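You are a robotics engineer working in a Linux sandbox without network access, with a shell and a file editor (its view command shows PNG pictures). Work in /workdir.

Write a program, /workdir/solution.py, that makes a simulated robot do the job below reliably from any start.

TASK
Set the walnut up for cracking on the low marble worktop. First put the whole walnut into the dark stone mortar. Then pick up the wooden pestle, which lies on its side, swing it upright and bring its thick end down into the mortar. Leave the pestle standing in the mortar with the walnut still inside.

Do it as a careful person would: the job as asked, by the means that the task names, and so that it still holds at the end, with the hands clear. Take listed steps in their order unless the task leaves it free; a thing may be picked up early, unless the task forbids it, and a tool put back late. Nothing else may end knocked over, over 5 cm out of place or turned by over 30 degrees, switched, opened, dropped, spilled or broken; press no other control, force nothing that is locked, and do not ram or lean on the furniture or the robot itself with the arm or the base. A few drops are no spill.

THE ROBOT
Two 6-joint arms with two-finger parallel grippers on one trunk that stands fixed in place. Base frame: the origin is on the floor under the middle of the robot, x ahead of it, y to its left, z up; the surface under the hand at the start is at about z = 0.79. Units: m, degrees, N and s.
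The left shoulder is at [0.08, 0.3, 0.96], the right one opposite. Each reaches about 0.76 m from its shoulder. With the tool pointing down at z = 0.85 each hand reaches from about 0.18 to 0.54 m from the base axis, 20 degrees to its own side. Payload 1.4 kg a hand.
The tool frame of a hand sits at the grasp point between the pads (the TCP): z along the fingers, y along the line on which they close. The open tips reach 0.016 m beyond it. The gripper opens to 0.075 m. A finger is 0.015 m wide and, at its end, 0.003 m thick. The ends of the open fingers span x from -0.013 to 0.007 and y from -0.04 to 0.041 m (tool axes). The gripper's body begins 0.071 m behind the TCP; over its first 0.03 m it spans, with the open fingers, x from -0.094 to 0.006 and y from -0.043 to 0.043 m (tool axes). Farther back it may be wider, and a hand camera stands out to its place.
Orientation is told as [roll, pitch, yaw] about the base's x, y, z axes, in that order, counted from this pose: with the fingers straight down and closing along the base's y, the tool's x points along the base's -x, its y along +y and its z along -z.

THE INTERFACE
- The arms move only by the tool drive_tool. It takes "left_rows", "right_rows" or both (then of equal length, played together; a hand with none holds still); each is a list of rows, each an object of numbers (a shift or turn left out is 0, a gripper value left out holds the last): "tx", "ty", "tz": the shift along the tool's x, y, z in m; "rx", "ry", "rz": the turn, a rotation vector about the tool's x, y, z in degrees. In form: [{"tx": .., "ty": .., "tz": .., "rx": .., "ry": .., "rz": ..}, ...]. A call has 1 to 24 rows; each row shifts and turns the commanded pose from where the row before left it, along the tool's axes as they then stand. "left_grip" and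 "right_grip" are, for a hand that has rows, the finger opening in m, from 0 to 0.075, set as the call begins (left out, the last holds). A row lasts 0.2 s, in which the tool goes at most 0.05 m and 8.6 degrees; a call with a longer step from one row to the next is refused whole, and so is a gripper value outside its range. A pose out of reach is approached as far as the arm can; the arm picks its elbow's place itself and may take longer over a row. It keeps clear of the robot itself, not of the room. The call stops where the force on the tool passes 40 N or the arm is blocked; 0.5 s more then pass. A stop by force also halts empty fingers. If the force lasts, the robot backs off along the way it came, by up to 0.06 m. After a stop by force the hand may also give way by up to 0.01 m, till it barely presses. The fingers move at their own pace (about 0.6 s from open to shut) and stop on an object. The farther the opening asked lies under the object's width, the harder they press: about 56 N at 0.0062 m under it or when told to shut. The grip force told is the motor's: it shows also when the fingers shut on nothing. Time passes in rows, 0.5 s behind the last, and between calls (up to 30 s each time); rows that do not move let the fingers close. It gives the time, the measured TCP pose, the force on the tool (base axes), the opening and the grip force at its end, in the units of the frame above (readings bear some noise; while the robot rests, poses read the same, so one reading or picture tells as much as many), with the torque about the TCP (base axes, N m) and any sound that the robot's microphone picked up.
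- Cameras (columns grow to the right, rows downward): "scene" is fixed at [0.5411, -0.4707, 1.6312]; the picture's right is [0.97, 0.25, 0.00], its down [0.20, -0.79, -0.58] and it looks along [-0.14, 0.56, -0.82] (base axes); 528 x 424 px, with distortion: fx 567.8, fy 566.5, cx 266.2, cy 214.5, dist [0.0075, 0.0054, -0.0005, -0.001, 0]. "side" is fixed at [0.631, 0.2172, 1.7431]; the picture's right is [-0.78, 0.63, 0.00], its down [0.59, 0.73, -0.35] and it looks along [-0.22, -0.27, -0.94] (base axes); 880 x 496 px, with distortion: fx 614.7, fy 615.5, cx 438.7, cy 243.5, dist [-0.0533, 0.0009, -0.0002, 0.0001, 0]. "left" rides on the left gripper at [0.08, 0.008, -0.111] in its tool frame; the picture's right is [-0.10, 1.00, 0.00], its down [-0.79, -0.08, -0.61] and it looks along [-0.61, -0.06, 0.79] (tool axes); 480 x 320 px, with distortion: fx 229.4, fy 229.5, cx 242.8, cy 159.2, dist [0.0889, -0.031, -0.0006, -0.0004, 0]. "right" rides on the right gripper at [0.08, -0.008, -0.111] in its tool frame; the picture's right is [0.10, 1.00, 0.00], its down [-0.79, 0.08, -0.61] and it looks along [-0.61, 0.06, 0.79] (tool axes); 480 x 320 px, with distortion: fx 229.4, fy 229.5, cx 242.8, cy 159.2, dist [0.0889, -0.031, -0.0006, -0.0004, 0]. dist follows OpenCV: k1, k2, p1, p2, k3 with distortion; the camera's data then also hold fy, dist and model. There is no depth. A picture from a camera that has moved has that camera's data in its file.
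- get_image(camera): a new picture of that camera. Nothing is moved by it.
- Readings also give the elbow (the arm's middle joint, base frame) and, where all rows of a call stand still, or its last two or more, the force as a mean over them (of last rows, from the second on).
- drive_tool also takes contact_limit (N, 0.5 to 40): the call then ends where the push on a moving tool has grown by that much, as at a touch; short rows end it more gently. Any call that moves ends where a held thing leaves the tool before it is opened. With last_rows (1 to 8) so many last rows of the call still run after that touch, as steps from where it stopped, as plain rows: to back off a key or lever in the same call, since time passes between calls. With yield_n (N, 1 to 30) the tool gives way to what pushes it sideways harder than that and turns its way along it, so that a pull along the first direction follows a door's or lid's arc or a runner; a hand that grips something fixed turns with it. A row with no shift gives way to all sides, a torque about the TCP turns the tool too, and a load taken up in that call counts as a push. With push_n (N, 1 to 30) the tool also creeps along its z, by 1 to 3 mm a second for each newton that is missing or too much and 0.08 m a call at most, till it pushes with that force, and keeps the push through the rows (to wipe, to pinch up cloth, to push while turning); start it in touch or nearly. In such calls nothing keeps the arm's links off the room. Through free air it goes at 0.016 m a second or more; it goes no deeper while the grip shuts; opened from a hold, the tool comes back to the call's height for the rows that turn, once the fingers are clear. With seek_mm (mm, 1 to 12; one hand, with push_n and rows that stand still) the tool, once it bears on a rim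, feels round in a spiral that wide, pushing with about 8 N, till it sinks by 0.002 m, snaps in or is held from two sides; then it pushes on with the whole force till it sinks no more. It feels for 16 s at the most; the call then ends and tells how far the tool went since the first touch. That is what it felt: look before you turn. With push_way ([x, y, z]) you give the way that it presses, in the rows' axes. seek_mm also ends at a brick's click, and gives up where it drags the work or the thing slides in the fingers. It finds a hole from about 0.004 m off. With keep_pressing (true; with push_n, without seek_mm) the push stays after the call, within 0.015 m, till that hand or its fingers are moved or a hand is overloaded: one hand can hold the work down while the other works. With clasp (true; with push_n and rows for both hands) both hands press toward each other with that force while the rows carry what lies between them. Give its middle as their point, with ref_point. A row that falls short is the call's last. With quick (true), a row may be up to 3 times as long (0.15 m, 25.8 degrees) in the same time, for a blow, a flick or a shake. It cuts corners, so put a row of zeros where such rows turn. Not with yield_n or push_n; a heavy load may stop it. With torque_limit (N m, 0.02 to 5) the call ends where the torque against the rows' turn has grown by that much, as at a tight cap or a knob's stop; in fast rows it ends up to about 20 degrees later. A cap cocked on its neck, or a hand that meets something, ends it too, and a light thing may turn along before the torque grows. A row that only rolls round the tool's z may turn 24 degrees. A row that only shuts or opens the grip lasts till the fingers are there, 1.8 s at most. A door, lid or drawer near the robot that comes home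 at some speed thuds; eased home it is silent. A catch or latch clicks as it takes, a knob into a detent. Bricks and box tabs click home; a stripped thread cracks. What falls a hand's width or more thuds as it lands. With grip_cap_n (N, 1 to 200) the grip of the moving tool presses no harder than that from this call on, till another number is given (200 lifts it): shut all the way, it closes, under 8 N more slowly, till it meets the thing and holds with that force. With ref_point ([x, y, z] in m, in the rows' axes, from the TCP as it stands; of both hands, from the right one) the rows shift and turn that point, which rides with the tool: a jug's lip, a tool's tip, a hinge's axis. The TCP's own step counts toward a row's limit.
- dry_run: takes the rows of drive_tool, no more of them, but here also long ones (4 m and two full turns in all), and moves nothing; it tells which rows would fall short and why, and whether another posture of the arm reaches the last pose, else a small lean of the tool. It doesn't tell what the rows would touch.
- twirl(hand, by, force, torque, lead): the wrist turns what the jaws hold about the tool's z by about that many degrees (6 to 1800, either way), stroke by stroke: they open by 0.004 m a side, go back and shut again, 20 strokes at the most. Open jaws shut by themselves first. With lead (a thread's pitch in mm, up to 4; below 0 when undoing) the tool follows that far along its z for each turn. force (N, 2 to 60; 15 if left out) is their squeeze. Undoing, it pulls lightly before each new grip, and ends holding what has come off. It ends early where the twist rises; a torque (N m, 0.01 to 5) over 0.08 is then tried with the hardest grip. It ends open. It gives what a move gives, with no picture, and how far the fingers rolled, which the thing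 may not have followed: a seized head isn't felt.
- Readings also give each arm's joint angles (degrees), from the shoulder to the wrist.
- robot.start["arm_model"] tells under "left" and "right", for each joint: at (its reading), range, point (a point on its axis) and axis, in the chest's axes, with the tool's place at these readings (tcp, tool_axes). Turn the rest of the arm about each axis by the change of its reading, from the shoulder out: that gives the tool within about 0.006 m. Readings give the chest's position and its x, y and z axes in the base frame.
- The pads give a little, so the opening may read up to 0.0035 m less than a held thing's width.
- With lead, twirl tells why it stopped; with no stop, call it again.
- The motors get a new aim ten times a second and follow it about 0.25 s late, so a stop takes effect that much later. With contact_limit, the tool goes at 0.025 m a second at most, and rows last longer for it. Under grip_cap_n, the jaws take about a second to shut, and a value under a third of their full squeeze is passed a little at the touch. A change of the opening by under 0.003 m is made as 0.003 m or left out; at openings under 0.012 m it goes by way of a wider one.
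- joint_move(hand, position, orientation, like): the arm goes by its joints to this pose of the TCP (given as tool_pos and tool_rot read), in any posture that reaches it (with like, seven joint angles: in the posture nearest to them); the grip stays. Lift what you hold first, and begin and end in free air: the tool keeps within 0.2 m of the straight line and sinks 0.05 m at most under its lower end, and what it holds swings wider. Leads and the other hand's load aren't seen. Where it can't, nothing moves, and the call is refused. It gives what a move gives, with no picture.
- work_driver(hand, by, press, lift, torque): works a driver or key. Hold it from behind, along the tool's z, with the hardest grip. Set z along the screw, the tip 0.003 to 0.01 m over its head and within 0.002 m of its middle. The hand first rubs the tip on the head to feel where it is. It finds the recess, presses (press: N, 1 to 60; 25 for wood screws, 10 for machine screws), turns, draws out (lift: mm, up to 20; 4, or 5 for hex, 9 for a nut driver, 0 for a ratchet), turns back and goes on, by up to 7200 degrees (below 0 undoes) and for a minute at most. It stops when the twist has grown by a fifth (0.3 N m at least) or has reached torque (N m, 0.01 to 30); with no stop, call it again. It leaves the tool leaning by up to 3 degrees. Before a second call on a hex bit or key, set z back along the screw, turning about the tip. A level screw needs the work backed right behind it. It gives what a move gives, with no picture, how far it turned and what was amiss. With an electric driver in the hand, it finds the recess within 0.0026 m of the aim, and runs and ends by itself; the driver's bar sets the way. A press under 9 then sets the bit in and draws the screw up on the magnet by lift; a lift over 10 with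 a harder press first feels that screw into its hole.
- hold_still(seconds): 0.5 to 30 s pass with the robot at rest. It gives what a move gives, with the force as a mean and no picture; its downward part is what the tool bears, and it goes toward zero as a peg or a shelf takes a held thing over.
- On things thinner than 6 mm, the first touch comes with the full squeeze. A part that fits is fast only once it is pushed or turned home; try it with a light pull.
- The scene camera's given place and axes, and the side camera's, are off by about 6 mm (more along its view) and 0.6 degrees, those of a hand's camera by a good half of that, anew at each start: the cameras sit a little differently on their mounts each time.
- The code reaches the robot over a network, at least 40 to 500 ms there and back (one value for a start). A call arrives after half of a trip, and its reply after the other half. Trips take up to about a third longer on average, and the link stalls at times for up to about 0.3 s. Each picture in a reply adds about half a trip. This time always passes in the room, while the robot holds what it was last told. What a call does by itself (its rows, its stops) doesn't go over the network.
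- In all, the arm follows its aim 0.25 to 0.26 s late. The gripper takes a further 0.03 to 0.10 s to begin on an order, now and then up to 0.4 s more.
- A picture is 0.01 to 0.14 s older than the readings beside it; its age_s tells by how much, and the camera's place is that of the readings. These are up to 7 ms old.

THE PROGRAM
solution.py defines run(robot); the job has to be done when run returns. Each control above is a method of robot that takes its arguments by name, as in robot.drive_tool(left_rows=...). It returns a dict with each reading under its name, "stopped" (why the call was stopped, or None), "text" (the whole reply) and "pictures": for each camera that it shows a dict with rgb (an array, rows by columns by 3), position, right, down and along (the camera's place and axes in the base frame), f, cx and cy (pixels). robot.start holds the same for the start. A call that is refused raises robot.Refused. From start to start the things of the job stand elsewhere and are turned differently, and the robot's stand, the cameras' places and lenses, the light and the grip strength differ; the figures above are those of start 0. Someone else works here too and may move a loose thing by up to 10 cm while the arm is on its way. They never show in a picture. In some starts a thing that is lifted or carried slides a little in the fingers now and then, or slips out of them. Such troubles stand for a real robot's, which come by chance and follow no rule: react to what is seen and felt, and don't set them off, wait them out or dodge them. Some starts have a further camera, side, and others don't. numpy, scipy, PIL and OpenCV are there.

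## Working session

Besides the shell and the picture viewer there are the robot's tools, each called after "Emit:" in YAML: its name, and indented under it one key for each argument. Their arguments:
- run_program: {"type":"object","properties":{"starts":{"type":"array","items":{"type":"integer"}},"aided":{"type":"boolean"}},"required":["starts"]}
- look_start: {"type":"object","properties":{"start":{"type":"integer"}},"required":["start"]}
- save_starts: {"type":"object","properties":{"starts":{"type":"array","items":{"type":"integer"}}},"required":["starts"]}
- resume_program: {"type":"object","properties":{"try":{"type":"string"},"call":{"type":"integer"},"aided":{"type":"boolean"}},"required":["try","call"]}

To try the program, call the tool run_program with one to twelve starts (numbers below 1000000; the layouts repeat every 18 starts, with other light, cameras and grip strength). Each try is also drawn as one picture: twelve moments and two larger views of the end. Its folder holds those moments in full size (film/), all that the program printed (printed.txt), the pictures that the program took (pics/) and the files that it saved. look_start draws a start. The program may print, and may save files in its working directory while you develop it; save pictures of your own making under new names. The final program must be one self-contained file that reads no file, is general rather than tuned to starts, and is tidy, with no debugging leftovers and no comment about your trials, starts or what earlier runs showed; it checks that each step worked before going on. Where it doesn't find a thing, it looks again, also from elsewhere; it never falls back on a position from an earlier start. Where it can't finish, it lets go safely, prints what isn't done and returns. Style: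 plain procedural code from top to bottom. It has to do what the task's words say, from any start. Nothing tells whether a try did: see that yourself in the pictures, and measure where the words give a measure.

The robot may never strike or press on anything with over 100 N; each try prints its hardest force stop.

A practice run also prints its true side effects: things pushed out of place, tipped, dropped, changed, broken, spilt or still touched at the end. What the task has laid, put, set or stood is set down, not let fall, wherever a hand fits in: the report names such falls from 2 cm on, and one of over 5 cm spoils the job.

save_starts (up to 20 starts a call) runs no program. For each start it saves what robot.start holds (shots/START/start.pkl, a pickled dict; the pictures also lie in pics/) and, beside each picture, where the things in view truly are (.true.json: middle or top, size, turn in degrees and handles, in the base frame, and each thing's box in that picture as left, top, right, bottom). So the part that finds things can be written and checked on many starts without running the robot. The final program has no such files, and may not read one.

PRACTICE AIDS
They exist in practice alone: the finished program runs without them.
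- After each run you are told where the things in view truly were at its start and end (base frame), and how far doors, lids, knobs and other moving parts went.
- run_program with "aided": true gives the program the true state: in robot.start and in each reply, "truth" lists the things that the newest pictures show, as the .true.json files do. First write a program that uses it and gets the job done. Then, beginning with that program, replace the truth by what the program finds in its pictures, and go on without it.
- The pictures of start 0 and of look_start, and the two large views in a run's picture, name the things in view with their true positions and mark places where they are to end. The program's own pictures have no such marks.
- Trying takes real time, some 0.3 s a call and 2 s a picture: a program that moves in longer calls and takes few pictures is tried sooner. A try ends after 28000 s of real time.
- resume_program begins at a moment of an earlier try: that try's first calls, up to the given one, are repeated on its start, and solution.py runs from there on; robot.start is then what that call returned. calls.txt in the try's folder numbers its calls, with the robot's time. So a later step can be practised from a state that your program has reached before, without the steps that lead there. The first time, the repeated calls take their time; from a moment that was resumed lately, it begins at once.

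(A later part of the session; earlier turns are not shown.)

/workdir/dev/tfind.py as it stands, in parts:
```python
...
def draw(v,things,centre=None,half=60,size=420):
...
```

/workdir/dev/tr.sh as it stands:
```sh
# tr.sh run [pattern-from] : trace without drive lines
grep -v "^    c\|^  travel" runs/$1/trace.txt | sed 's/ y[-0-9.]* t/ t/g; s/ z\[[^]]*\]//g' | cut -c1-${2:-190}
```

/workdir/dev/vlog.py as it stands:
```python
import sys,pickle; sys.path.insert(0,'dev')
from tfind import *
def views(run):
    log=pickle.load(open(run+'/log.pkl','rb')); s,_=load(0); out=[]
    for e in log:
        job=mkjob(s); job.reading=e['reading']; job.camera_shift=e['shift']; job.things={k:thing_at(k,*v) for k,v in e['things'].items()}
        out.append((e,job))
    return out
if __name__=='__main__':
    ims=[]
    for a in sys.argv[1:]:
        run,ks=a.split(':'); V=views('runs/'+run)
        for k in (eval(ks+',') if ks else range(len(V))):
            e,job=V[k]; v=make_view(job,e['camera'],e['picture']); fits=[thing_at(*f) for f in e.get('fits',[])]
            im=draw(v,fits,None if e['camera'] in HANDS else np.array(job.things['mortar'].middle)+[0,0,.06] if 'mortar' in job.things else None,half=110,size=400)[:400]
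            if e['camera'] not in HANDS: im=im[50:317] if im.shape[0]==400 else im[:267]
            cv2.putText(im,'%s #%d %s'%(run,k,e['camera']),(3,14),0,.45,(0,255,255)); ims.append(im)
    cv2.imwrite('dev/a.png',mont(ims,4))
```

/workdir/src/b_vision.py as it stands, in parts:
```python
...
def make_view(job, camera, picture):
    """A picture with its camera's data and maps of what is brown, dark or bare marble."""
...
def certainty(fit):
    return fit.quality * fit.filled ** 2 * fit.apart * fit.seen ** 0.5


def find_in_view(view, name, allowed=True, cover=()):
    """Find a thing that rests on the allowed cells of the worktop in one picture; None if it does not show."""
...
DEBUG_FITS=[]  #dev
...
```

Emit:
run_program:
  starts: [563404,674104,392414,342002,180004,360004,540011,720012]

```text
start 563404: the program ran to its end; ended at 140 s after 85 calls; force stops 0; side effects: none; picture: runs/018_start563404/film.png
truly, at the start (base frame, m): walnut middle [0.459, -0.133, 0.806], turned -49.0 degrees; stone mortar middle [0.755, 0.024, 0.848], turned -95.0 degrees; pestle middle [0.6, 0.2, 0.807], turned 0.0 degrees; curtain ring middle [0.382, -0.316, 0.7], slid to 0.0 (shut 0.0, open 0.558); curtain ring middle [0.382, 0.368, 0.7], slid to 0.0 (shut 0.0, open 0.08); curtain ring middle [0.382, 0.226, 0.7], slid to 0.0 (shut 0.0, open 0.159); curtain ring middle [0.382, -0.202, 0.7], slid to 0.0 (shut 0.0, open 0.478); curtain ring middle [0.382, -0.405, 0.7], slid to 0.0 (shut 0.0, open 0.638); curtain ring middle [0.382, 0.105, 0.7], slid to 0.0 (shut 0.0, open 0.239); curtain ring middle [0.382, -0.494, 0.7], slid to 0.0 (shut 0.0, open 0.718); curtain ring middle [0.382, -0.09, 0.7], slid to 0.0 (shut 0.0, open 0.399); pecorino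 piece middle [0.67, -0.34, 0.825], turned -96.0 degrees; pecorino piece middle [0.67, -0.4, 0.825], turned -82.0 degrees; wooden board middle [0.7, -0.37, 0.8], turned -90.0 degrees; dry bread crust middle [0.725, -0.34, 0.825], turned -98.0 degrees; dry bread crust middle [0.725, -0.4, 0.825], turned -95.0 degrees
truly, at the end (base frame, m): walnut middle [0.765, 0.009, 0.834], turned -42.0 degrees; stone mortar middle [0.755, 0.024, 0.848], turned -95.0 degrees; pestle middle [0.744, 0.064, 0.915], turned 151.0 degrees; curtain ring middle [0.382, -0.316, 0.7], slid to 0.0 (shut 0.0, open 0.558); curtain ring middle [0.382, -0.202, 0.7], slid to 0.0 (shut 0.0, open 0.478); pecorino piece middle [0.67, -0.34, 0.825], turned -96.0 degrees; pecorino piece middle [0.67, -0.4, 0.825], turned -82.0 degrees; curtain ring middle [0.382, -0.09, 0.7], slid to 0.0 (shut 0.0, open 0.399); wooden board middle [0.7, -0.37, 0.8], turned -90.0 degrees; dry bread crust middle [0.725, -0.34, 0.825], turned -98.0 degrees; dry bread crust middle [0.725, -0.4, 0.825], turned -95.0 degrees; curtain ring middle [0.382, -0.001, 0.7], slid to 0.0 (shut 0.0, open 0.319)
truly, parts that move: curtain ring slides from 0 (shut) to 558 (open) mm: 0 at the start, 0 to 0 on the way, 0 at the end; curtain ring slides from 0 (shut) to 80 (open) mm: 0 at the start, 0 to 0 on the way, 0 at the end; curtain ring slides from 0 (shut) to 159 (open) mm: 0 at the start, 0 to 0 on the way, 0 at the end; curtain ring slides from 0 (shut) to 478 (open) mm: 0 at the start, 0 to 0 on the way, 0 at the end; curtain ring slides from 0 (shut) to 638 (open) mm: 0 at the start, 0 to 0 on the way, 0 at the end; curtain ring slides from 0 (shut) to 239 (open) mm: 0 at the start, 0 to 0 on the way, 0 at the end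; curtain ring slides from 0 (shut) to 718 (open) mm: 0 at the start, 0 to 0 on the way, 0 at the end; curtain ring slides from 0 (shut) to 399 (open) mm: 0 at the start, 0 to 0 on the way, 0 at the end
The walnut is in the mortar and the pestle stands in it.

start 674104: the program ran to its end; ended at 150 s after 85 calls; force stops 0; side effects: none; picture: runs/018_start674104/film.png
truly, at the start (base frame, m): walnut middle [0.459, -0.133, 0.806], turned -49.0 degrees; stone mortar middle [0.755, 0.024, 0.848], turned -95.0 degrees; pestle middle [0.6, 0.2, 0.807], turned 0.0 degrees; curtain ring middle [0.382, -0.316, 0.7], slid to 0.0 (shut 0.0, open 0.558); curtain ring middle [0.382, 0.368, 0.7], slid to 0.0 (shut 0.0, open 0.08); curtain ring middle [0.382, 0.226, 0.7], slid to 0.0 (shut 0.0, open 0.159); curtain ring middle [0.382, -0.405, 0.7], slid to 0.0 (shut 0.0, open 0.638); curtain ring middle [0.382, -0.202, 0.7], slid to 0.0 (shut 0.0, open 0.478); curtain ring middle [0.382, -0.494, 0.7], slid to 0.0 (shut 0.0, open 0.718); curtain ring middle [0.382, 0.105, 0.7], slid to 0.0 (shut 0.0, open 0.239); pecorino piece middle [0.67, -0.34, 0.825], turned -96.0 degrees; curtain ring middle [0.382, -0.09, 0.7], slid to 0.0 (shut 0.0, open 0.399); pecorino piece middle [0.67, -0.4, 0.825], turned -82.0 degrees; wooden board middle [0.7, -0.37, 0.8], turned -90.0 degrees; dry bread crust middle [0.725, -0.34, 0.825], turned -98.0 degrees; dry bread crust middle [0.725, -0.4, 0.825], turned -95.0 degrees
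truly, at the end (base frame, m): walnut middle [0.759, 0.043, 0.835], turned -1.0 degrees; stone mortar middle [0.755, 0.024, 0.848], turned -95.0 degrees; pestle middle [0.725, -0.005, 0.915], turned 165.0 degrees; curtain ring middle [0.382, -0.316, 0.7], slid to 0.0 (shut 0.0, open 0.558); curtain ring middle [0.382, -0.202, 0.7], slid to 0.0 (shut 0.0, open 0.478); curtain ring middle [0.382, -0.405, 0.7], slid to 0.0 (shut 0.0, open 0.638); curtain ring middle [0.382, 0.226, 0.7], slid to 0.0 (shut 0.0, open 0.159); curtain ring middle [0.382, 0.368, 0.7], slid to 0.0 (shut 0.0, open 0.08); pecorino piece middle [0.67, -0.34, 0.825], turned -96.0 degrees; pecorino piece middle [0.67, -0.4, 0.825], turned -82.0 degrees; curtain ring middle [0.382, -0.09, 0.7], slid to 0.0 (shut 0.0, open 0.399); wooden board middle [0.7, -0.37, 0.8], turned -90.0 degrees; dry bread crust middle [0.725, -0.34, 0.825], turned -98.0 degrees; dry bread crust middle [0.725, -0.4, 0.825], turned -95.0 degrees; curtain ring middle [0.382, -0.001, 0.7], slid to 0.0 (shut 0.0, open 0.319); curtain ring middle [0.382, 0.735, 0.87], slid to 0.0 (shut 0.0, open 0.08)
truly, parts that move: curtain ring slides from 0 (shut) to 558 (open) mm: 0 at the start, 0 to 0 on the way, 0 at the end; curtain ring slides from 0 (shut) to 80 (open) mm: 0 at the start, 0 to 0 on the way, 0 at the end; curtain ring slides from 0 (shut) to 159 (open) mm: 0 at the start, 0 to 0 on the way, 0 at the end; curtain ring slides from 0 (shut) to 638 (open) mm: 0 at the start, 0 to 0 on the way, 0 at the end; curtain ring slides from 0 (shut) to 478 (open) mm: 0 at the start, 0 to 0 on the way, 0 at the end; curtain ring slides from 0 (shut) to 718 (open) mm: 0 at the start, 0 to 0 on the way, 0 at the end; curtain ring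 slides from 0 (shut) to 239 (open) mm: 0 at the start, 0 to 0 on the way, 0 at the end; curtain ring slides from 0 (shut) to 399 (open) mm: 0 at the start, 0 to 0 on the way, 0 at the end
The walnut is in the mortar and the pestle stands in it.

start 392414: the program ran to its end; ended at 128 s after 79 calls; force stops 0; side effects: none; picture: runs/018_start392414/film.png
truly, at the start (base frame, m): walnut middle [0.464, -0.089, 0.806], turned -96.0 degrees; stone mortar middle [0.691, -0.006, 0.848], turned -163.0 degrees; pestle middle [0.6, 0.15, 0.807], turned 0.0 degrees; curtain ring middle [0.382, 0.318, 0.7], slid to 0.0 (shut 0.0, open 0.08); curtain ring middle [0.382, -0.252, 0.7], slid to 0.0 (shut 0.0, open 0.478); curtain ring middle [0.382, -0.366, 0.7], slid to 0.0 (shut 0.0, open 0.558); curtain ring middle [0.382, 0.176, 0.7], slid to 0.0 (shut 0.0, open 0.159); curtain ring middle [0.382, -0.14, 0.7], slid to 0.0 (shut 0.0, open 0.399); curtain ring middle [0.382, -0.455, 0.7], slid to 0.0 (shut 0.0, open 0.638); pecorino piece middle [0.67, -0.39, 0.825], turned -96.0 degrees; curtain ring middle [0.382, 0.055, 0.7], slid to 0.0 (shut 0.0, open 0.239); curtain ring middle [0.382, -0.051, 0.7], slid to 0.0 (shut 0.0, open 0.319); curtain ring middle [0.382, -0.544, 0.7], slid to 0.0 (shut 0.0, open 0.718); pecorino piece middle [0.67, -0.45, 0.825], turned -82.0 degrees; wooden board middle [0.7, -0.42, 0.8], turned -90.0 degrees; dry bread crust middle [0.725, -0.39, 0.825], turned -98.0 degrees
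truly, at the end (base frame, m): walnut middle [0.697, 0.011, 0.836], turned -116.0 degrees; stone mortar middle [0.691, -0.006, 0.848], turned -163.0 degrees; pestle middle [0.682, -0.047, 0.915], turned 163.0 degrees; curtain ring middle [0.382, -0.252, 0.7], slid to 0.0 (shut 0.0, open 0.478); curtain ring middle [0.382, -0.14, 0.7], slid to 0.0 (shut 0.0, open 0.399); pecorino piece middle [0.67, -0.39, 0.825], turned -96.0 degrees; pecorino piece middle [0.67, -0.45, 0.825], turned -82.0 degrees; curtain ring middle [0.382, -0.051, 0.7], slid to 0.0 (shut 0.0, open 0.319); wooden board middle [0.7, -0.42, 0.8], turned -90.0 degrees; dry bread crust middle [0.725, -0.39, 0.825], turned -98.0 degrees; dry bread crust middle [0.725, -0.45, 0.825], turned -95.0 degrees
truly, parts that move: curtain ring slides from 0 (shut) to 80 (open) mm: 0 at the start, 0 to 0 on the way, 0 at the end; curtain ring slides from 0 (shut) to 478 (open) mm: 0 at the start, 0 to 0 on the way, 0 at the end; curtain ring slides from 0 (shut) to 558 (open) mm: 0 at the start, 0 to 0 on the way, 0 at the end; curtain ring slides from 0 (shut) to 159 (open) mm: 0 at the start, 0 to 0 on the way, 0 at the end; curtain ring slides from 0 (shut) to 399 (open) mm: 0 at the start, 0 to 0 on the way, 0 at the end; curtain ring slides from 0 (shut) to 638 (open) mm: 0 at the start, 0 to 0 on the way, 0 at the end; curtain ring slides from 0 (shut) to 239 (open) mm: 0 at the start, 0 to 0 on the way, 0 at the end; curtain ring slides from 0 (shut) to 319 (open) mm: 0 at the start, 0 to 0 on the way, 0 at the end
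The walnut is in the mortar and the pestle stands in it.

start 342002: the program ran to its end; ended at 136 s after 83 calls; force stops 0; side effects: none; picture: runs/018_start342002/film.png
truly, at the start (base frame, m): walnut middle [0.612, -0.102, 0.806], turned 3.0 degrees; stone mortar middle [0.441, -0.042, 0.848], turned 165.0 degrees; pestle middle [0.55, 0.15, 0.807], turned 0.0 degrees; curtain ring middle [0.332, -0.252, 0.7], slid to 0.0 (shut 0.0, open 0.478); curtain ring middle [0.332, -0.366, 0.7], slid to 0.0 (shut 0.0, open 0.558); curtain ring middle [0.332, -0.14, 0.7], slid to 0.0 (shut 0.0, open 0.399); pecorino piece middle [0.62, -0.45, 0.825], turned -82.0 degrees; wooden board middle [0.65, -0.42, 0.8], turned -90.0 degrees; dry bread crust middle [0.675, -0.39, 0.825], turned -98.0 degrees; curtain ring middle [0.332, -0.544, 0.7], slid to 0.0 (shut 0.0, open 0.718); curtain ring middle [0.332, -0.051, 0.7], slid to 0.0 (shut 0.0, open 0.319); dry bread crust middle [0.675, -0.45, 0.825], turned -95.0 degrees; curtain ring middle [0.332, 0.055, 0.7], slid to 0.0 (shut 0.0, open 0.239); curtain ring middle [0.332, 0.685, 0.87], slid to 0.0 (shut 0.0, open 0.08); curtain ring middle [0.332, -0.699, 0.7], slid to 0.0 (shut 0.0, open 0.797)
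truly, at the end (base frame, m): walnut middle [0.435, -0.025, 0.835], turned 8.0 degrees; stone mortar middle [0.441, -0.042, 0.848], turned 166.0 degrees; pestle middle [0.467, -0.076, 0.914], turned 159.0 degrees; curtain ring middle [0.332, -0.366, 0.7], slid to 0.0 (shut 0.0, open 0.558); pecorino piece middle [0.62, -0.39, 0.825], turned -96.0 degrees; pecorino piece middle [0.62, -0.45, 0.825], turned -82.0 degrees; wooden board middle [0.65, -0.42, 0.8], turned -90.0 degrees; dry bread crust middle [0.675, -0.39, 0.825], turned -98.0 degrees; dry bread crust middle [0.675, -0.45, 0.825], turned -95.0 degrees; curtain ring middle [0.332, -0.544, 0.7], slid to 0.0 (shut 0.0, open 0.718); curtain ring middle [0.332, 0.685, 0.87], slid to 0.0 (shut 0.0, open 0.08)
truly, parts that move: curtain ring slides from 0 (shut) to 478 (open) mm: 0 at the start, 0 to 0 on the way, 0 at the end; curtain ring slides from 0 (shut) to 558 (open) mm: 0 at the start, 0 to 0 on the way, 0 at the end; curtain ring slides from 0 (shut) to 399 (open) mm: 0 at the start, 0 to 0 on the way, 0 at the end; curtain ring slides from 0 (shut) to 718 (open) mm: 0 at the start, 0 to 0 on the way, 0 at the end; curtain ring slides from 0 (shut) to 319 (open) mm: 0 at the start, 0 to 0 on the way, 0 at the end; curtain ring slides from 0 (shut) to 239 (open) mm: 0 at the start, 0 to 0 on the way, 0 at the end; curtain ring slides from 0 (shut) to 80 (open) mm: 0 at the start, 0 to 0 on the way, 0 at the end; curtain ring slides from 0 (shut) to 797 (open) mm: 0 at the start, 0 to 0 on the way, 0 at the end
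The walnut is in the mortar and the pestle stands in it.

start 180004: the program ran to its end; ended at 130 s after 82 calls; force stops 0; side effects: none; picture: runs/018_start180004/film.png
truly, at the start (base frame, m): walnut middle [0.459, -0.133, 0.806], turned -49.0 degrees; stone mortar middle [0.755, 0.024, 0.848], turned -95.0 degrees; pestle middle [0.6, 0.2, 0.807], turned 0.0 degrees; curtain ring middle [0.382, -0.316, 0.7], slid to 0.0 (shut 0.0, open 0.558); curtain ring middle [0.382, 0.368, 0.7], slid to 0.0 (shut 0.0, open 0.08); curtain ring middle [0.382, 0.226, 0.7], slid to 0.0 (shut 0.0, open 0.159); curtain ring middle [0.382, -0.202, 0.7], slid to 0.0 (shut 0.0, open 0.478); curtain ring middle [0.382, -0.405, 0.7], slid to 0.0 (shut 0.0, open 0.638); curtain ring middle [0.382, -0.494, 0.7], slid to 0.0 (shut 0.0, open 0.718); curtain ring middle [0.382, 0.105, 0.7], slid to 0.0 (shut 0.0, open 0.239); pecorino piece middle [0.67, -0.34, 0.825], turned -96.0 degrees; curtain ring middle [0.382, -0.09, 0.7], slid to 0.0 (shut 0.0, open 0.399); pecorino piece middle [0.67, -0.4, 0.825], turned -82.0 degrees; wooden board middle [0.7, -0.37, 0.8], turned -90.0 degrees; dry bread crust middle [0.725, -0.34, 0.825], turned -98.0 degrees; dry bread crust middle [0.725, -0.4, 0.825], turned -95.0 degrees
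truly, at the end (base frame, m): walnut middle [0.768, 0.038, 0.835], turned -4.0 degrees; stone mortar middle [0.755, 0.024, 0.848], turned -95.0 degrees; pestle middle [0.719, 0.004, 0.915], turned -173.0 degrees; curtain ring middle [0.382, -0.316, 0.7], slid to 0.0 (shut 0.0, open 0.558); curtain ring middle [0.382, -0.202, 0.7], slid to 0.0 (shut 0.0, open 0.478); pecorino piece middle [0.67, -0.34, 0.825], turned -96.0 degrees; pecorino piece middle [0.67, -0.4, 0.825], turned -82.0 degrees; curtain ring middle [0.382, -0.09, 0.7], slid to 0.0 (shut 0.0, open 0.399); wooden board middle [0.7, -0.37, 0.8], turned -90.0 degrees; dry bread crust middle [0.725, -0.34, 0.825], turned -98.0 degrees; dry bread crust middle [0.725, -0.4, 0.825], turned -95.0 degrees; curtain ring middle [0.382, -0.001, 0.7], slid to 0.0 (shut 0.0, open 0.319); curtain ring middle [0.382, 0.735, 0.87], slid to 0.0 (shut 0.0, open 0.08)
truly, parts that move: curtain ring slides from 0 (shut) to 558 (open) mm: 0 at the start, 0 to 0 on the way, 0 at the end; curtain ring slides from 0 (shut) to 80 (open) mm: 0 at the start, 0 to 0 on the way, 0 at the end; curtain ring slides from 0 (shut) to 159 (open) mm: 0 at the start, 0 to 0 on the way, 0 at the end; curtain ring slides from 0 (shut) to 478 (open) mm: 0 at the start, 0 to 0 on the way, 0 at the end; curtain ring slides from 0 (shut) to 638 (open) mm: 0 at the start, 0 to 0 on the way, 0 at the end; curtain ring slides from 0 (shut) to 718 (open) mm: 0 at the start, 0 to 0 on the way, 0 at the end; curtain ring slides from 0 (shut) to 239 (open) mm: 0 at the start, 0 to 0 on the way, 0 at the end; curtain ring slides from 0 (shut) to 399 (open) mm: 0 at the start, 0 to 0 on the way, 0 at the end
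The walnut is in the mortar and the pestle stands in it.

start 360004: the program ran to its end; ended at 202 s after 106 calls; force stops 0; side effects: none; picture: runs/018_start360004/film.png
truly, at the start (base frame, m): walnut middle [0.459, -0.133, 0.806], turned -49.0 degrees; stone mortar middle [0.755, 0.024, 0.848], turned -95.0 degrees; pestle middle [0.6, 0.2, 0.807], turned 0.0 degrees; curtain ring middle [0.382, -0.316, 0.7], slid to 0.0 (shut 0.0, open 0.558); curtain ring middle [0.382, 0.368, 0.7], slid to 0.0 (shut 0.0, open 0.08); curtain ring middle [0.382, 0.226, 0.7], slid to 0.0 (shut 0.0, open 0.159); curtain ring middle [0.382, -0.202, 0.7], slid to 0.0 (shut 0.0, open 0.478); curtain ring middle [0.382, -0.405, 0.7], slid to 0.0 (shut 0.0, open 0.638); curtain ring middle [0.382, 0.105, 0.7], slid to 0.0 (shut 0.0, open 0.239); curtain ring middle [0.382, -0.494, 0.7], slid to 0.0 (shut 0.0, open 0.718); curtain ring middle [0.382, -0.09, 0.7], slid to 0.0 (shut 0.0, open 0.399); pecorino piece middle [0.67, -0.34, 0.825], turned -96.0 degrees; pecorino piece middle [0.67, -0.4, 0.825], turned -82.0 degrees; wooden board middle [0.7, -0.37, 0.8], turned -90.0 degrees; dry bread crust middle [0.725, -0.34, 0.825], turned -98.0 degrees; dry bread crust middle [0.725, -0.4, 0.825], turned -95.0 degrees
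truly, at the end (base frame, m): walnut middle [0.773, 0.03, 0.836], turned 5.0 degrees; stone mortar middle [0.755, 0.024, 0.848], turned -95.0 degrees; pestle middle [0.724, -0.005, 0.915], turned 165.0 degrees; curtain ring middle [0.382, -0.316, 0.7], slid to 0.0 (shut 0.0, open 0.558); curtain ring middle [0.382, -0.202, 0.7], slid to 0.0 (shut 0.0, open 0.478); pecorino piece middle [0.67, -0.34, 0.825], turned -96.0 degrees; pecorino piece middle [0.67, -0.4, 0.825], turned -82.0 degrees; curtain ring middle [0.382, -0.09, 0.7], slid to 0.0 (shut 0.0, open 0.399); wooden board middle [0.7, -0.37, 0.8], turned -90.0 degrees; dry bread crust middle [0.725, -0.34, 0.825], turned -98.0 degrees; dry bread crust middle [0.725, -0.4, 0.825], turned -95.0 degrees; curtain ring middle [0.382, -0.001, 0.7], slid to 0.0 (shut 0.0, open 0.319)
truly, parts that move: curtain ring slides from 0 (shut) to 558 (open) mm: 0 at the start, 0 to 0 on the way, 0 at the end; curtain ring slides from 0 (shut) to 80 (open) mm: 0 at the start, 0 to 0 on the way, 0 at the end; curtain ring slides from 0 (shut) to 159 (open) mm: 0 at the start, 0 to 0 on the way, 0 at the end; curtain ring slides from 0 (shut) to 478 (open) mm: 0 at the start, 0 to 0 on the way, 0 at the end; curtain ring slides from 0 (shut) to 638 (open) mm: 0 at the start, 0 to 0 on the way, 0 at the end; curtain ring slides from 0 (shut) to 239 (open) mm: 0 at the start, 0 to 0 on the way, 0 at the end; curtain ring slides from 0 (shut) to 718 (open) mm: 0 at the start, 0 to 0 on the way, 0 at the end; curtain ring slides from 0 (shut) to 399 (open) mm: 0 at the start, 0 to 0 on the way, 0 at the end
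Giving up: the pestle is not to be found.
Not done: the walnut is in the mortar, but the pestle has not been seen standing in it.

start 540011: the program ran to its end; ended at 131 s after 81 calls; force stops 0; side effects: none; picture: runs/018_start540011/film.png
truly, at the start (base frame, m): walnut middle [0.644, -0.238, 0.806], turned -151.0 degrees; stone mortar middle [0.685, -0.032, 0.848], turned -156.0 degrees; pestle middle [0.6, 0.1, 0.807], turned 0.0 degrees; curtain ring middle [0.382, -0.302, 0.7], slid to 0.0 (shut 0.0, open 0.478); curtain ring middle [0.382, 0.268, 0.7], slid to 0.0 (shut 0.0, open 0.08); curtain ring middle [0.382, -0.19, 0.7], slid to 0.0 (shut 0.0, open 0.399); curtain ring middle [0.382, -0.416, 0.7], slid to 0.0 (shut 0.0, open 0.558); curtain ring middle [0.382, 0.126, 0.7], slid to 0.0 (shut 0.0, open 0.159); curtain ring middle [0.382, -0.101, 0.7], slid to 0.0 (shut 0.0, open 0.319); curtain ring middle [0.382, -0.505, 0.7], slid to 0.0 (shut 0.0, open 0.638); pecorino piece middle [0.67, -0.44, 0.825], turned -96.0 degrees; pecorino piece middle [0.67, -0.5, 0.825], turned -82.0 degrees; curtain ring middle [0.382, 0.005, 0.7], slid to 0.0 (shut 0.0, open 0.239); wooden board middle [0.7, -0.47, 0.8], turned -90.0 degrees; dry bread crust middle [0.725, -0.44, 0.825], turned -98.0 degrees; dry bread crust middle [0.725, -0.5, 0.825], turned -95.0 degrees
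truly, at the end (base frame, m): walnut middle [0.686, -0.014, 0.835], turned -119.0 degrees; stone mortar middle [0.685, -0.032, 0.848], turned -156.0 degrees; pestle middle [0.689, -0.075, 0.915], turned -146.0 degrees; curtain ring middle [0.382, -0.19, 0.7], slid to 0.0 (shut 0.0, open 0.399); curtain ring middle [0.382, -0.101, 0.7], slid to 0.0 (shut 0.0, open 0.319); pecorino piece middle [0.67, -0.44, 0.825], turned -96.0 degrees; pecorino piece middle [0.67, -0.5, 0.825], turned -82.0 degrees; dry bread crust middle [0.725, -0.44, 0.825], turned -98.0 degrees; wooden board middle [0.7, -0.47, 0.8], turned -90.0 degrees; curtain ring middle [0.382, 0.005, 0.7], slid to 0.0 (shut 0.0, open 0.239); dry bread crust middle [0.725, -0.5, 0.825], turned -95.0 degrees
truly, parts that move: curtain ring slides from 0 (shut) to 478 (open) mm: 0 at the start, 0 to 0 on the way, 0 at the end; curtain ring slides from 0 (shut) to 80 (open) mm: 0 at the start, 0 to 0 on the way, 0 at the end; curtain ring slides from 0 (shut) to 399 (open) mm: 0 at the start, 0 to 0 on the way, 0 at the end; curtain ring slides from 0 (shut) to 558 (open) mm: 0 at the start, 0 to 0 on the way, 0 at the end; curtain ring slides from 0 (shut) to 159 (open) mm: 0 at the start, 0 to 0 on the way, 0 at the end; curtain ring slides from 0 (shut) to 319 (open) mm: 0 at the start, 0 to 0 on the way, 0 at the end; curtain ring slides from 0 (shut) to 638 (open) mm: 0 at the start, 0 to 0 on the way, 0 at the end; curtain ring slides from 0 (shut) to 239 (open) mm: 0 at the start, 0 to 0 on the way, 0 at the end
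The walnut is in the mortar and the pestle stands in it.

start 720012: the program ran to its end; ended at 162 s after 96 calls; force stops 0; side effects: none; picture: runs/018_start720012/film.png
truly, at the start (base frame, m): walnut middle [0.643, -0.239, 0.806], turned 93.0 degrees; stone mortar middle [0.7, -0.043, 0.848], turned 94.0 degrees; pestle middle [0.6, 0.1, 0.807], turned 0.0 degrees; curtain ring middle [0.382, -0.302, 0.7], slid to 0.0 (shut 0.0, open 0.478); curtain ring middle [0.382, 0.268, 0.7], slid to 0.0 (shut 0.0, open 0.08); curtain ring middle [0.382, -0.19, 0.7], slid to 0.0 (shut 0.0, open 0.399); curtain ring middle [0.382, -0.416, 0.7], slid to 0.0 (shut 0.0, open 0.558); curtain ring middle [0.382, 0.126, 0.7], slid to 0.0 (shut 0.0, open 0.159); curtain ring middle [0.382, -0.101, 0.7], slid to 0.0 (shut 0.0, open 0.319); curtain ring middle [0.382, -0.505, 0.7], slid to 0.0 (shut 0.0, open 0.638); pecorino piece middle [0.67, -0.44, 0.825], turned -96.0 degrees; pecorino piece middle [0.67, -0.5, 0.825], turned -82.0 degrees; wooden board middle [0.7, -0.47, 0.8], turned -90.0 degrees; dry bread crust middle [0.725, -0.44, 0.825], turned -98.0 degrees; dry bread crust middle [0.725, -0.5, 0.825], turned -95.0 degrees
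truly, at the end (base frame, m): walnut middle [0.684, -0.046, 0.834], turned 107.0 degrees; stone mortar middle [0.702, -0.041, 0.848], turned 90.0 degrees; pestle middle [0.743, -0.031, 0.915], turned 178.0 degrees; curtain ring middle [0.382, -0.101, 0.7], slid to 0.0 (shut 0.0, open 0.319); pecorino piece middle [0.67, -0.44, 0.825], turned -96.0 degrees; pecorino piece middle [0.67, -0.5, 0.825], turned -82.0 degrees; dry bread crust middle [0.725, -0.44, 0.825], turned -98.0 degrees; wooden board middle [0.7, -0.47, 0.8], turned -90.0 degrees; dry bread crust middle [0.725, -0.5, 0.825], turned -95.0 degrees
truly, parts that move: curtain ring slides from 0 (shut) to 478 (open) mm: 0 at the start, 0 to 0 on the way, 0 at the end; curtain ring slides from 0 (shut) to 80 (open) mm: 0 at the start, 0 to 0 on the way, 0 at the end; curtain ring slides from 0 (shut) to 399 (open) mm: 0 at the start, 0 to 0 on the way, 0 at the end; curtain ring slides from 0 (shut) to 558 (open) mm: 0 at the start, 0 to 0 on the way, 0 at the end; curtain ring slides from 0 (shut) to 159 (open) mm: 0 at the start, 0 to 0 on the way, 0 at the end; curtain ring slides from 0 (shut) to 319 (open) mm: 0 at the start, 0 to 0 on the way, 0 at the end; curtain ring slides from 0 (shut) to 638 (open) mm: 0 at the start, 0 to 0 on the way, 0 at the end; oven door turns from 0 (shut) to 88 (open) degrees: -0 at the start, -0 to -0 on the way, -0 at the end
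The walnut is in the mortar and the pestle stands in it.
```

```bash
cd /workdir; sh dev/tr.sh 018_start360004 150 | sed -n '/^stand /,$p' | head -50; echo; grep -v "^  travel" runs/018_start720012/trace.txt | cut -c1-170 | sed -n '20,45p;/^stand /,$p' | head -90
```

```text
stand 4.01 [0.0, -120.0, 19.0, 0.029] [ 0.18  0.72 -0.  ]
still? scene 0.001 #24 mortar [0.7575 0.0261 0.8503] [ 0. -0.  1.] q 0.98 seen 0.87 fill 0.90 apart 0.98 strain 0.3 
from hand #25 mortar [0.7628 0.0276 0.8652] [-0.04 -0.07  1.  ] q 0.80 seen 1.00 fill 1.00 apart 0.84 strain 1.5 
sighted #25 pestle [0.7443 0.0148 1.0556] [-0.08 -0.01  1.  ] q 0.61 seen 0.64 fill 0.49 apart 0.74 strain 1.5 
sighted #25 pestle [0.744  0.0148 1.0632] [-0.1  -0.05  0.99] q 0.70 seen 0.61 fill 0.52 apart 0.72 strain 1.8 
sighted #25 pestle [0.7445 0.0109 1.0422] [-0.08  0.06  0.99] q 0.68 seen 0.67 fill 0.47 apart 0.75 strain 1.9 
  seen-kin [  6.  -5. -19.] tilt kin 0.8 seen 5.8
first touch [-0.015 -0.02   0.001]
leaned
let go
TRUE survey #26
scene #26 mortar [ 0.7234 -0.5818  0.8481] [ 0. -0.  1.] q 0.58 seen 1.00 fill 1.00 apart 1.00 strain 0.2 
located False #26 mortar [ 0.7234 -0.5818  0.848 ] [0. 0. 1.] q 0.00 
from hand none #27
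standing? [ 0.42 -0.01] #27 pestle [ 0.7307 -0.6276  0.9137] [ 0.12 -0.27  0.96] q -0.01 
from hand none #28
standing? [ 0.4  -0.01] #29 pestle [ 0.7307 -0.6276  0.9137] [ 0.12 -0.27  0.96] q -0.01 
from hand none #30
standing? [ 0.42 -0.01] #31 pestle [ 0.7307 -0.6276  0.9137] [ 0.12 -0.27  0.96] q -0.01 
from hand none #32
standing? [ 0.41 -0.01] #33 pestle [ 0.7307 -0.6276  0.9137] [ 0.12 -0.27  0.96] q -0.01 
from hand none #34
standing? [ 0.43 -0.01] #35 pestle [ 0.7307 -0.6276  0.9137] [ 0.12 -0.27  0.96] q -0.01 
from hand none #36
standing? [ 0.42 -0.01] #37 pestle [ 0.7307 -0.6276  0.9137] [ 0.12 -0.27  0.96] q -0.01 
from hand none #38
standing? [ 0.41 -0.01] #39 pestle [ 0.7307 -0.6276  0.9137] [ 0.12 -0.27  0.96] q -0.01 
from hand none #40
standing? [ 0.42 -0.01] #41 pestle [ 0.7307 -0.6276  0.9137] [ 0.12 -0.27  0.96] q -0.01 

    c17 t32 r n7  -> [0.6202, -0.2377, 0.8655] [-0.1, -25.0, 6.5] gap 0.0650 F[-11.1, -1.9, -1.2] 
still? scene 0.001 #8 mortar [ 0.6996 -0.0385  0.8464] [ 0. -0.  1.] q 0.99 seen 1.00 fill 0.96 apart 0.93 strain 0.2 
follow #9 walnut [ 0.6379 -0.2387  0.8092] [0.16 0.99 0.  ] q 1.00 seen 1.00 fill 0.92 apart 1.00 strain 0.1 
    c20 t34 r n4  -> [0.631, -0.2382, 0.8359] [0.0, -25.1, 6.3] gap 0.0650 F[2.4, 1.2, 0.3] 
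follow #10 walnut [ 0.6387 -0.2405  0.8082] [0.12 0.99 0.  ] q 1.00 seen 1.00 fill 0.91 apart 1.00 strain 0.3 
    c22 t35 r n3  -> [0.6356, -0.2385, 0.8155] [0.0, -25.2, 6.3] gap 0.0650 F[-2.3, 0.3, 2.1] 
follow #11 walnut [ 0.6398 -0.2423  0.807 ] [0.03 1.   0.  ] q 1.00 seen 1.00 fill 0.91 apart 1.00 strain 0.3 
target [ 0.6364 -0.2427  0.812 ] [ 0.6356 -0.2385  0.8155]
    c24 t38 r n4 {'right_grip': 0.0, 'grip_cap_n': 30} -> [0.6345, -0.239, 0.8073] [0.1, -24.6, 6.2] gap 0.0340 F[-4.2, -0.2, -0.1] 
    c25 t40 r n5  -> [0.6434, -0.2386, 0.845] [0.1, -28.5, 6.2] gap 0.0340 F[-5.3, 0.2, -0.9] 
held #12 walnut [ 0.6498 -0.2379  0.8445] [0.99 0.11 0.07] q 0.94 seen 0.59 fill 0.93 apart 1.00 strain 0.6 
load [-0.0043 -0.      0.0024] [-0.909  0.     0.416] -> [-0.0054 -0.      0.0035] [-0.909 -0.     0.416]
    c27 t42 r n7  -> [0.5945, -0.0821, 0.9956] [-0.4, -40.6, 22.6] gap 0.0340 F[5.9, 2.3, 0.4] 
close #13 mortar [ 0.6979 -0.042   0.8455] [ 0.02 -0.    1.  ] q 0.92 seen 0.75 fill 0.98 apart 1.00 strain 0.5 
held #14 walnut [ 0.6    -0.0798  0.9958] [0.89 0.37 0.28] q 0.79 seen 0.59 fill 0.87 apart 0.72 strain 0.2 
load [-0.0054 -0.      0.0035] [-0.909 -0.     0.416] -> [-0.0047  0.      0.0037] [-0.909  0.     0.416]
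release 0.8958042573295535 [0.901, 55.0, 0.0, 0.007, 13.0] [ 0.6926 -0.0442  0.8988]
    c30 t44 r n6  -> [0.6668, -0.0533, 0.9588] [-0.2, -55.3, 22.2] gap 0.0340 F[3.0, 1.5, 0.5] 
    c31 t46 r n2  -> [0.6716, -0.0513, 0.9445] [0.0, -55.3, 22.1] gap 0.0340 F[3.6, 2.6, 1.9] 
still? right 0.005 #16 mortar [ 0.7024 -0.045   0.8456] [ 0.01 -0.01  1.  ] q 0.51 seen 0.45 fill 1.00 apart 0.57 strain 0.2 
still? scene 0.001 #16 mortar [ 0.6997 -0.0383  0.8466] [ 0. -0.  1.] q 1.00 seen 0.86 fill 0.98 apart 0.98 strain 0.2 
    c34 t47 r n3  -> [0.676, -0.0499, 0.9207] [-0.1, -54.3, 22.1] gap 0.0340 F[-8.6, -3.0, -1.8] 
    c35 t48 r n3  -> [0.6899, -0.0451, 0.9141] [0.0, -55.6, 22.0] gap 0.0340 F[-4.1, -0.6, 0.1] 
    c36 t50 r n3  -> [0.6933, -0.0447, 0.8986] [0.0, -55.2, 21.9] gap 0.0340 F[-15.8, -6.3, -0.9] 
at release
    c37 t52 r n4 {'right_grip': 0.044, 'grip_cap_n': 200} -> [0.6928, -0.0441, 0.8991] [0.0, -55.2, 22.0] gap 0.0440 F[-0.1, -0.1, -1.2] 
stand 4.23 [0.0, 60.0, 19.0, 0.026] [-0.72 -0.36 -0.  ]
    c77 t123 l n23  -> [0.7073, -0.0242, 1.0894] [179.8, -88.1, 152.3] gap 0.0222 F[-1.6, 0.3, -0.8] 
still? scene 0.001 #32 mortar [ 0.6996 -0.0385  0.8463] [ 0. -0.  1.] q 1.00 seen 0.93 fill 0.96 apart 1.00 strain 0.2 
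    c79 t126 r n12  -> [0.5065, -0.1183, 1.08] [-0.1, -35.5, 22.2] gap 0.0440 F[-2.9, -0.2, -1.6] 
from hand #33 mortar [ 0.694  -0.0392  0.8429] [ 0.03 -0.01  1.  ] q 0.95 seen 1.00 fill 0.97 apart 1.00 strain 0.6 
sighted #33 pestle [ 0.7012 -0.0263  1.0706] [-0.04  0.04  1.  ] q 0.77 seen 0.69 fill 0.66 apart 0.74 strain 2.8 
sighted #33 pestle [ 0.7012 -0.0263  1.0711] [-0.04  0.04  1.  ] q 0.79 seen 0.69 fill 0.66 apart 0.74 strain 1.4 
sighted #33 pestle [ 0.7003 -0.0299  1.047 ] [-0.04  0.03  1.  ] q 0.46 seen 0.76 fill 0.59 apart 0.71 strain 1.9 
  seen-kin [-10.  -1.  11.] tilt kin 0.5 seen 3.2
    c81 t128 l n3  -> [0.7217, -0.0287, 1.072] [24.7, -88.7, -52.5] gap 0.0222 F[-15.4, 7.2, -3.8] 
    c82 t130 l n9  -> [0.7257, -0.0267, 1.0099] [27.8, -88.8, -55.5] gap 0.0222 F[-6.8, 2.1, 0.8] 
    c83 t132 l n5  -> [0.7318, -0.0209, 0.9772] [40.4, -88.7, -68.0] gap 0.0222 F[0.8, -1.7, 0.5] 
    c84 t137 l n20 {'push_n': 3, 'push_way': [1.0, -0.015, 0.017]} -> [0.7336, -0.025, 0.9522] [161.4, -88.3, 170.0] gap 0.0222 F[-3.6, 1.3, 2.6] 
first touch [0.032 0.008 0.016]
    c85 t140 l n12 {'push_n': 3, 'push_way': [1.0, -0.009, -0.028]} -> [0.7293, -0.0292, 0.9343] [169.9, -87.7, 161.2] gap 0.0222 F[-3.7, 1.3, 3.0] 
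slid [ 0.028  0.003 -0.002]
    c86 t142 l n7  -> [0.7485, -0.0192, 0.888] [-40.5, -73.5, 11.3] gap 0.0222 F[4.0, -2.8, -4.3]  left hand out of reach, approached as far as the arm can: row 7 (row 7:
leaned
    c87 t143 l n4 {'left_grip': 0.03, 'grip_cap_n': 200} -> [0.758, -0.0146, 0.9353] [-55.7, -77.7, 26.9] gap 0.0302 F[-4.5, 0.4, 2.8] 
    c88 t145 l n4 {'left_grip': 0.06, 'grip_cap_n': 200} -> [0.7579, -0.0141, 0.9287] [-54.3, -77.4, 25.6] gap 0.0602 F[-4.2, 1.1, 1.8] 
    c89 t147 l n7  -> [0.7214, 0.015, 0.9482] [-45.5, -75.1, 17.7] gap 0.0602 F[5.7, -2.4, -2.4] 
let go
    c90 t151 l n18  -> [0.4086, 0.3006, 0.9551] [-0.4, -12.5, -0.5] gap 0.0602 F[0.0, -0.4, 3.1] 
    c91 t152 l n2  -> [0.4044, 0.3018, 0.9447] [0.6, -9.7, -0.3] gap 0.0602 F[2.3, 0.8, 2.1] 
    c92 t155 r n12  -> [0.4056, -0.2982, 0.9379] [-0.6, -8.9, 0.9] gap 0.0440 F[3.2, 0.9, 0.6] 
TRUE survey #34
scene #34 mortar [ 0.7018 -0.0354  0.847 ] [ 0. -0.  1.] q 0.95 seen 1.00 fill 0.88 apart 0.95 strain 1.8 
located False #34 mortar [ 0.7018 -0.0354  0.848 ] [0. 0. 1.] q 0.00 
    c94 t159 r n12  -> [0.5745, -0.0915, 1.0162] [-0.4, -40.2, 22.5] gap 0.0440 F[-7.6, -3.1, -3.5] 
from hand #35 mortar [ 0.6987 -0.0377  0.8443] [ 0.02 -0.    1.  ] q 0.85 seen 0.77 fill 0.89 apart 0.96 strain 0.7 
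    c96 t162 r n12  -> [0.4116, -0.2945, 0.9334] [-0.2, -10.2, 0.9] gap 0.0440 F[5.2, 1.0, 1.2] 
standing? [0.73 0.78] #35 pestle [ 0.7456 -0.0261  0.9137] [0.29 0.06 0.96] q 0.73 
located True #35 pestle [ 0.7456 -0.0261  0.9137] [0.29 0.06 0.96] q 0.73 
```

```bash
cd /workdir; cat > dev/t22.py <<'EOF'
import sys; sys.path.insert(0,'dev')
from vlog import *
e,job=views('runs/018_start360004')[26]; v=make_view(job,e['camera'],e['picture'])
DEBUG_FITS.clear(); f=find_in_view(v,'mortar')
for g in DEBUG_FITS: print(g.middle.round(3),'q %.2f seen %.2f fill %.2f apart %.2f c %.2f'%(g.quality,g.seen,g.filled,g.apart,certainty(g)))
cv2.imwrite('dev/a.png',draw(v,DEBUG_FITS,None,size=900))
EOF
python3 dev/t22.py; grep -H "out of reach" runs/01[0-8]*/trace.txt | cut -c1-330; grep -h "^stand " runs/01[6-8]*/trace.txt | cut -c1-60 | sort -t, -k3 -n | head -14; grep -n "reach" runs/018_start720012/calls.txt | cut -c1-600
```

```text
[0.757 0.025 0.849] q 0.93 seen 1.00 fill 0.79 apart 0.96 c 0.55
[ 0.723 -0.582  0.848] q 0.58 seen 1.00 fill 1.00 apart 1.00 c 0.58
[ 0.792 -0.051  0.848] q 0.34 seen 1.00 fill 0.96 apart 0.69 c 0.21
[ 0.381 -0.577  0.848] q 0.87 seen 0.27 fill 1.00 apart 1.00 c 0.45
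runs/010_start3/trace.txt:    c88 t129 l n4 {'left_grip': 0.03, 'grip_cap_n': 200} -> [0.6546, -0.0702, 0.9592] [-59.0, -76.0, 24.8] gap 0.0303 F[0.0, -0.1, -0.5]  left hand out of reach, approached as far as the arm can: row 1 (row 1: the arm can't take that pose from this posture; short by 0.0 m and 4.0 degrees)
runs/011_start10/trace.txt:    c111 t154 l n4 {'left_grip': 0.03, 'grip_cap_n': 200} -> [0.7167, -0.0735, 0.9698] [-125.1, -72.1, 91.4] gap 0.0305 F[1.2, -1.5, 0.7]  left hand out of reach, approached as far as the arm can: row 1 (row 1: the arm can't take that pose from this posture; short by 0.0 m and 4.0 degrees)
runs/014_start40004/trace.txt:    c21 t31 r n7  -> [0.4517, -0.0491, 1.0044] [0.0, -15.4, 32.4] gap 0.0500 F[-5.4, -2.7, -2.7]  right hand out of reach, approached as far as the arm can: row 6 (row 6: joint 4 at its end (1 is at the shoulder); short by 0.009 m and 0.0 degrees)
runs/015_start40012/trace.txt:    c21 t38 r n7  -> [0.5202, -0.1791, 1.0082] [0.0, -17.6, 14.8] gap 0.0498 F[0.4, 0.5, -0.3]  right hand out of reach, approached as far as the arm can: row 5 (row 5: joint 4 at its end (1 is at the shoulder); short by 0.009 m and 0.0 degrees)
runs/016_start590664/trace.txt:    c78 t117 l n7  -> [0.7601, -0.0225, 0.9223] [-65.4, -79.6, 36.7] gap 0.0228 F[0.3, -2.2, 0.1]  left hand out of reach, approached as far as the arm can: row 7 (row 7: the arm is stretched; short by 0.005 m and 2.0 degrees)
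runs/018_start720012/trace.txt:    c86 t142 l n7  -> [0.7485, -0.0192, 0.888] [-40.5, -73.5, 11.3] gap 0.0222 F[4.0, -2.8, -4.3]  left hand out of reach, approached as far as the arm can: row 7 (row 7: the arm is stretched; short by 0.004 m and 2.0 degrees)
stand -inf [-60.0, -180.0, -97.0, 0.027] [ 0.33 -0.57 -0.  ]
stand 3.48 [0.0, -120.0, 12.0, 0.028] [ 0.18  0.54 -0.  ]
stand 3.64 [15.0, 120.0, 15.0, 0.024] [ 0.32 -0.54 -0.  ]
stand 3.69 [0.0, 120.0, 15.0, 0.021] [ 0.72 -0.72 -0.  ]
stand 4.2 [30.0, -30.0, 17.0, 0.024] [-0.54  1.08 -0.  ]
stand 3.5 [0.0, -150.0, 18.0, 0.021] [ 0.54  0.   -0.  ]
stand 3.51 [0.0, 90.0, 18.0, 0.022] [-0.24 -0.24 -0.  ]
stand 4.05 [30.0, -30.0, 18.0, 0.023] [-0.54  0.9  -0.  ]
stand 4.01 [0.0, -120.0, 19.0, 0.029] [ 0.18  0.72 -0.  ]
stand 4.23 [0.0, 60.0, 19.0, 0.026] [-0.72 -0.36 -0.  ]
stand 3.75 [0.0, 60.0, 20.0, 0.022] [-0.61  0.11 -0.  ]
stand 4.07 [45.0, 150.0, 21.0, 0.027] [ 0.69 -0.57 -0.  ]
stand 3.86 [0.0, 90.0, 23.0, 0.025] [ 0.18 -0.54 -0.  ]
stand 4.5 [0.0, -90.0, 23.0, 0.026] [ 0.36  0.9  -0.  ]
```

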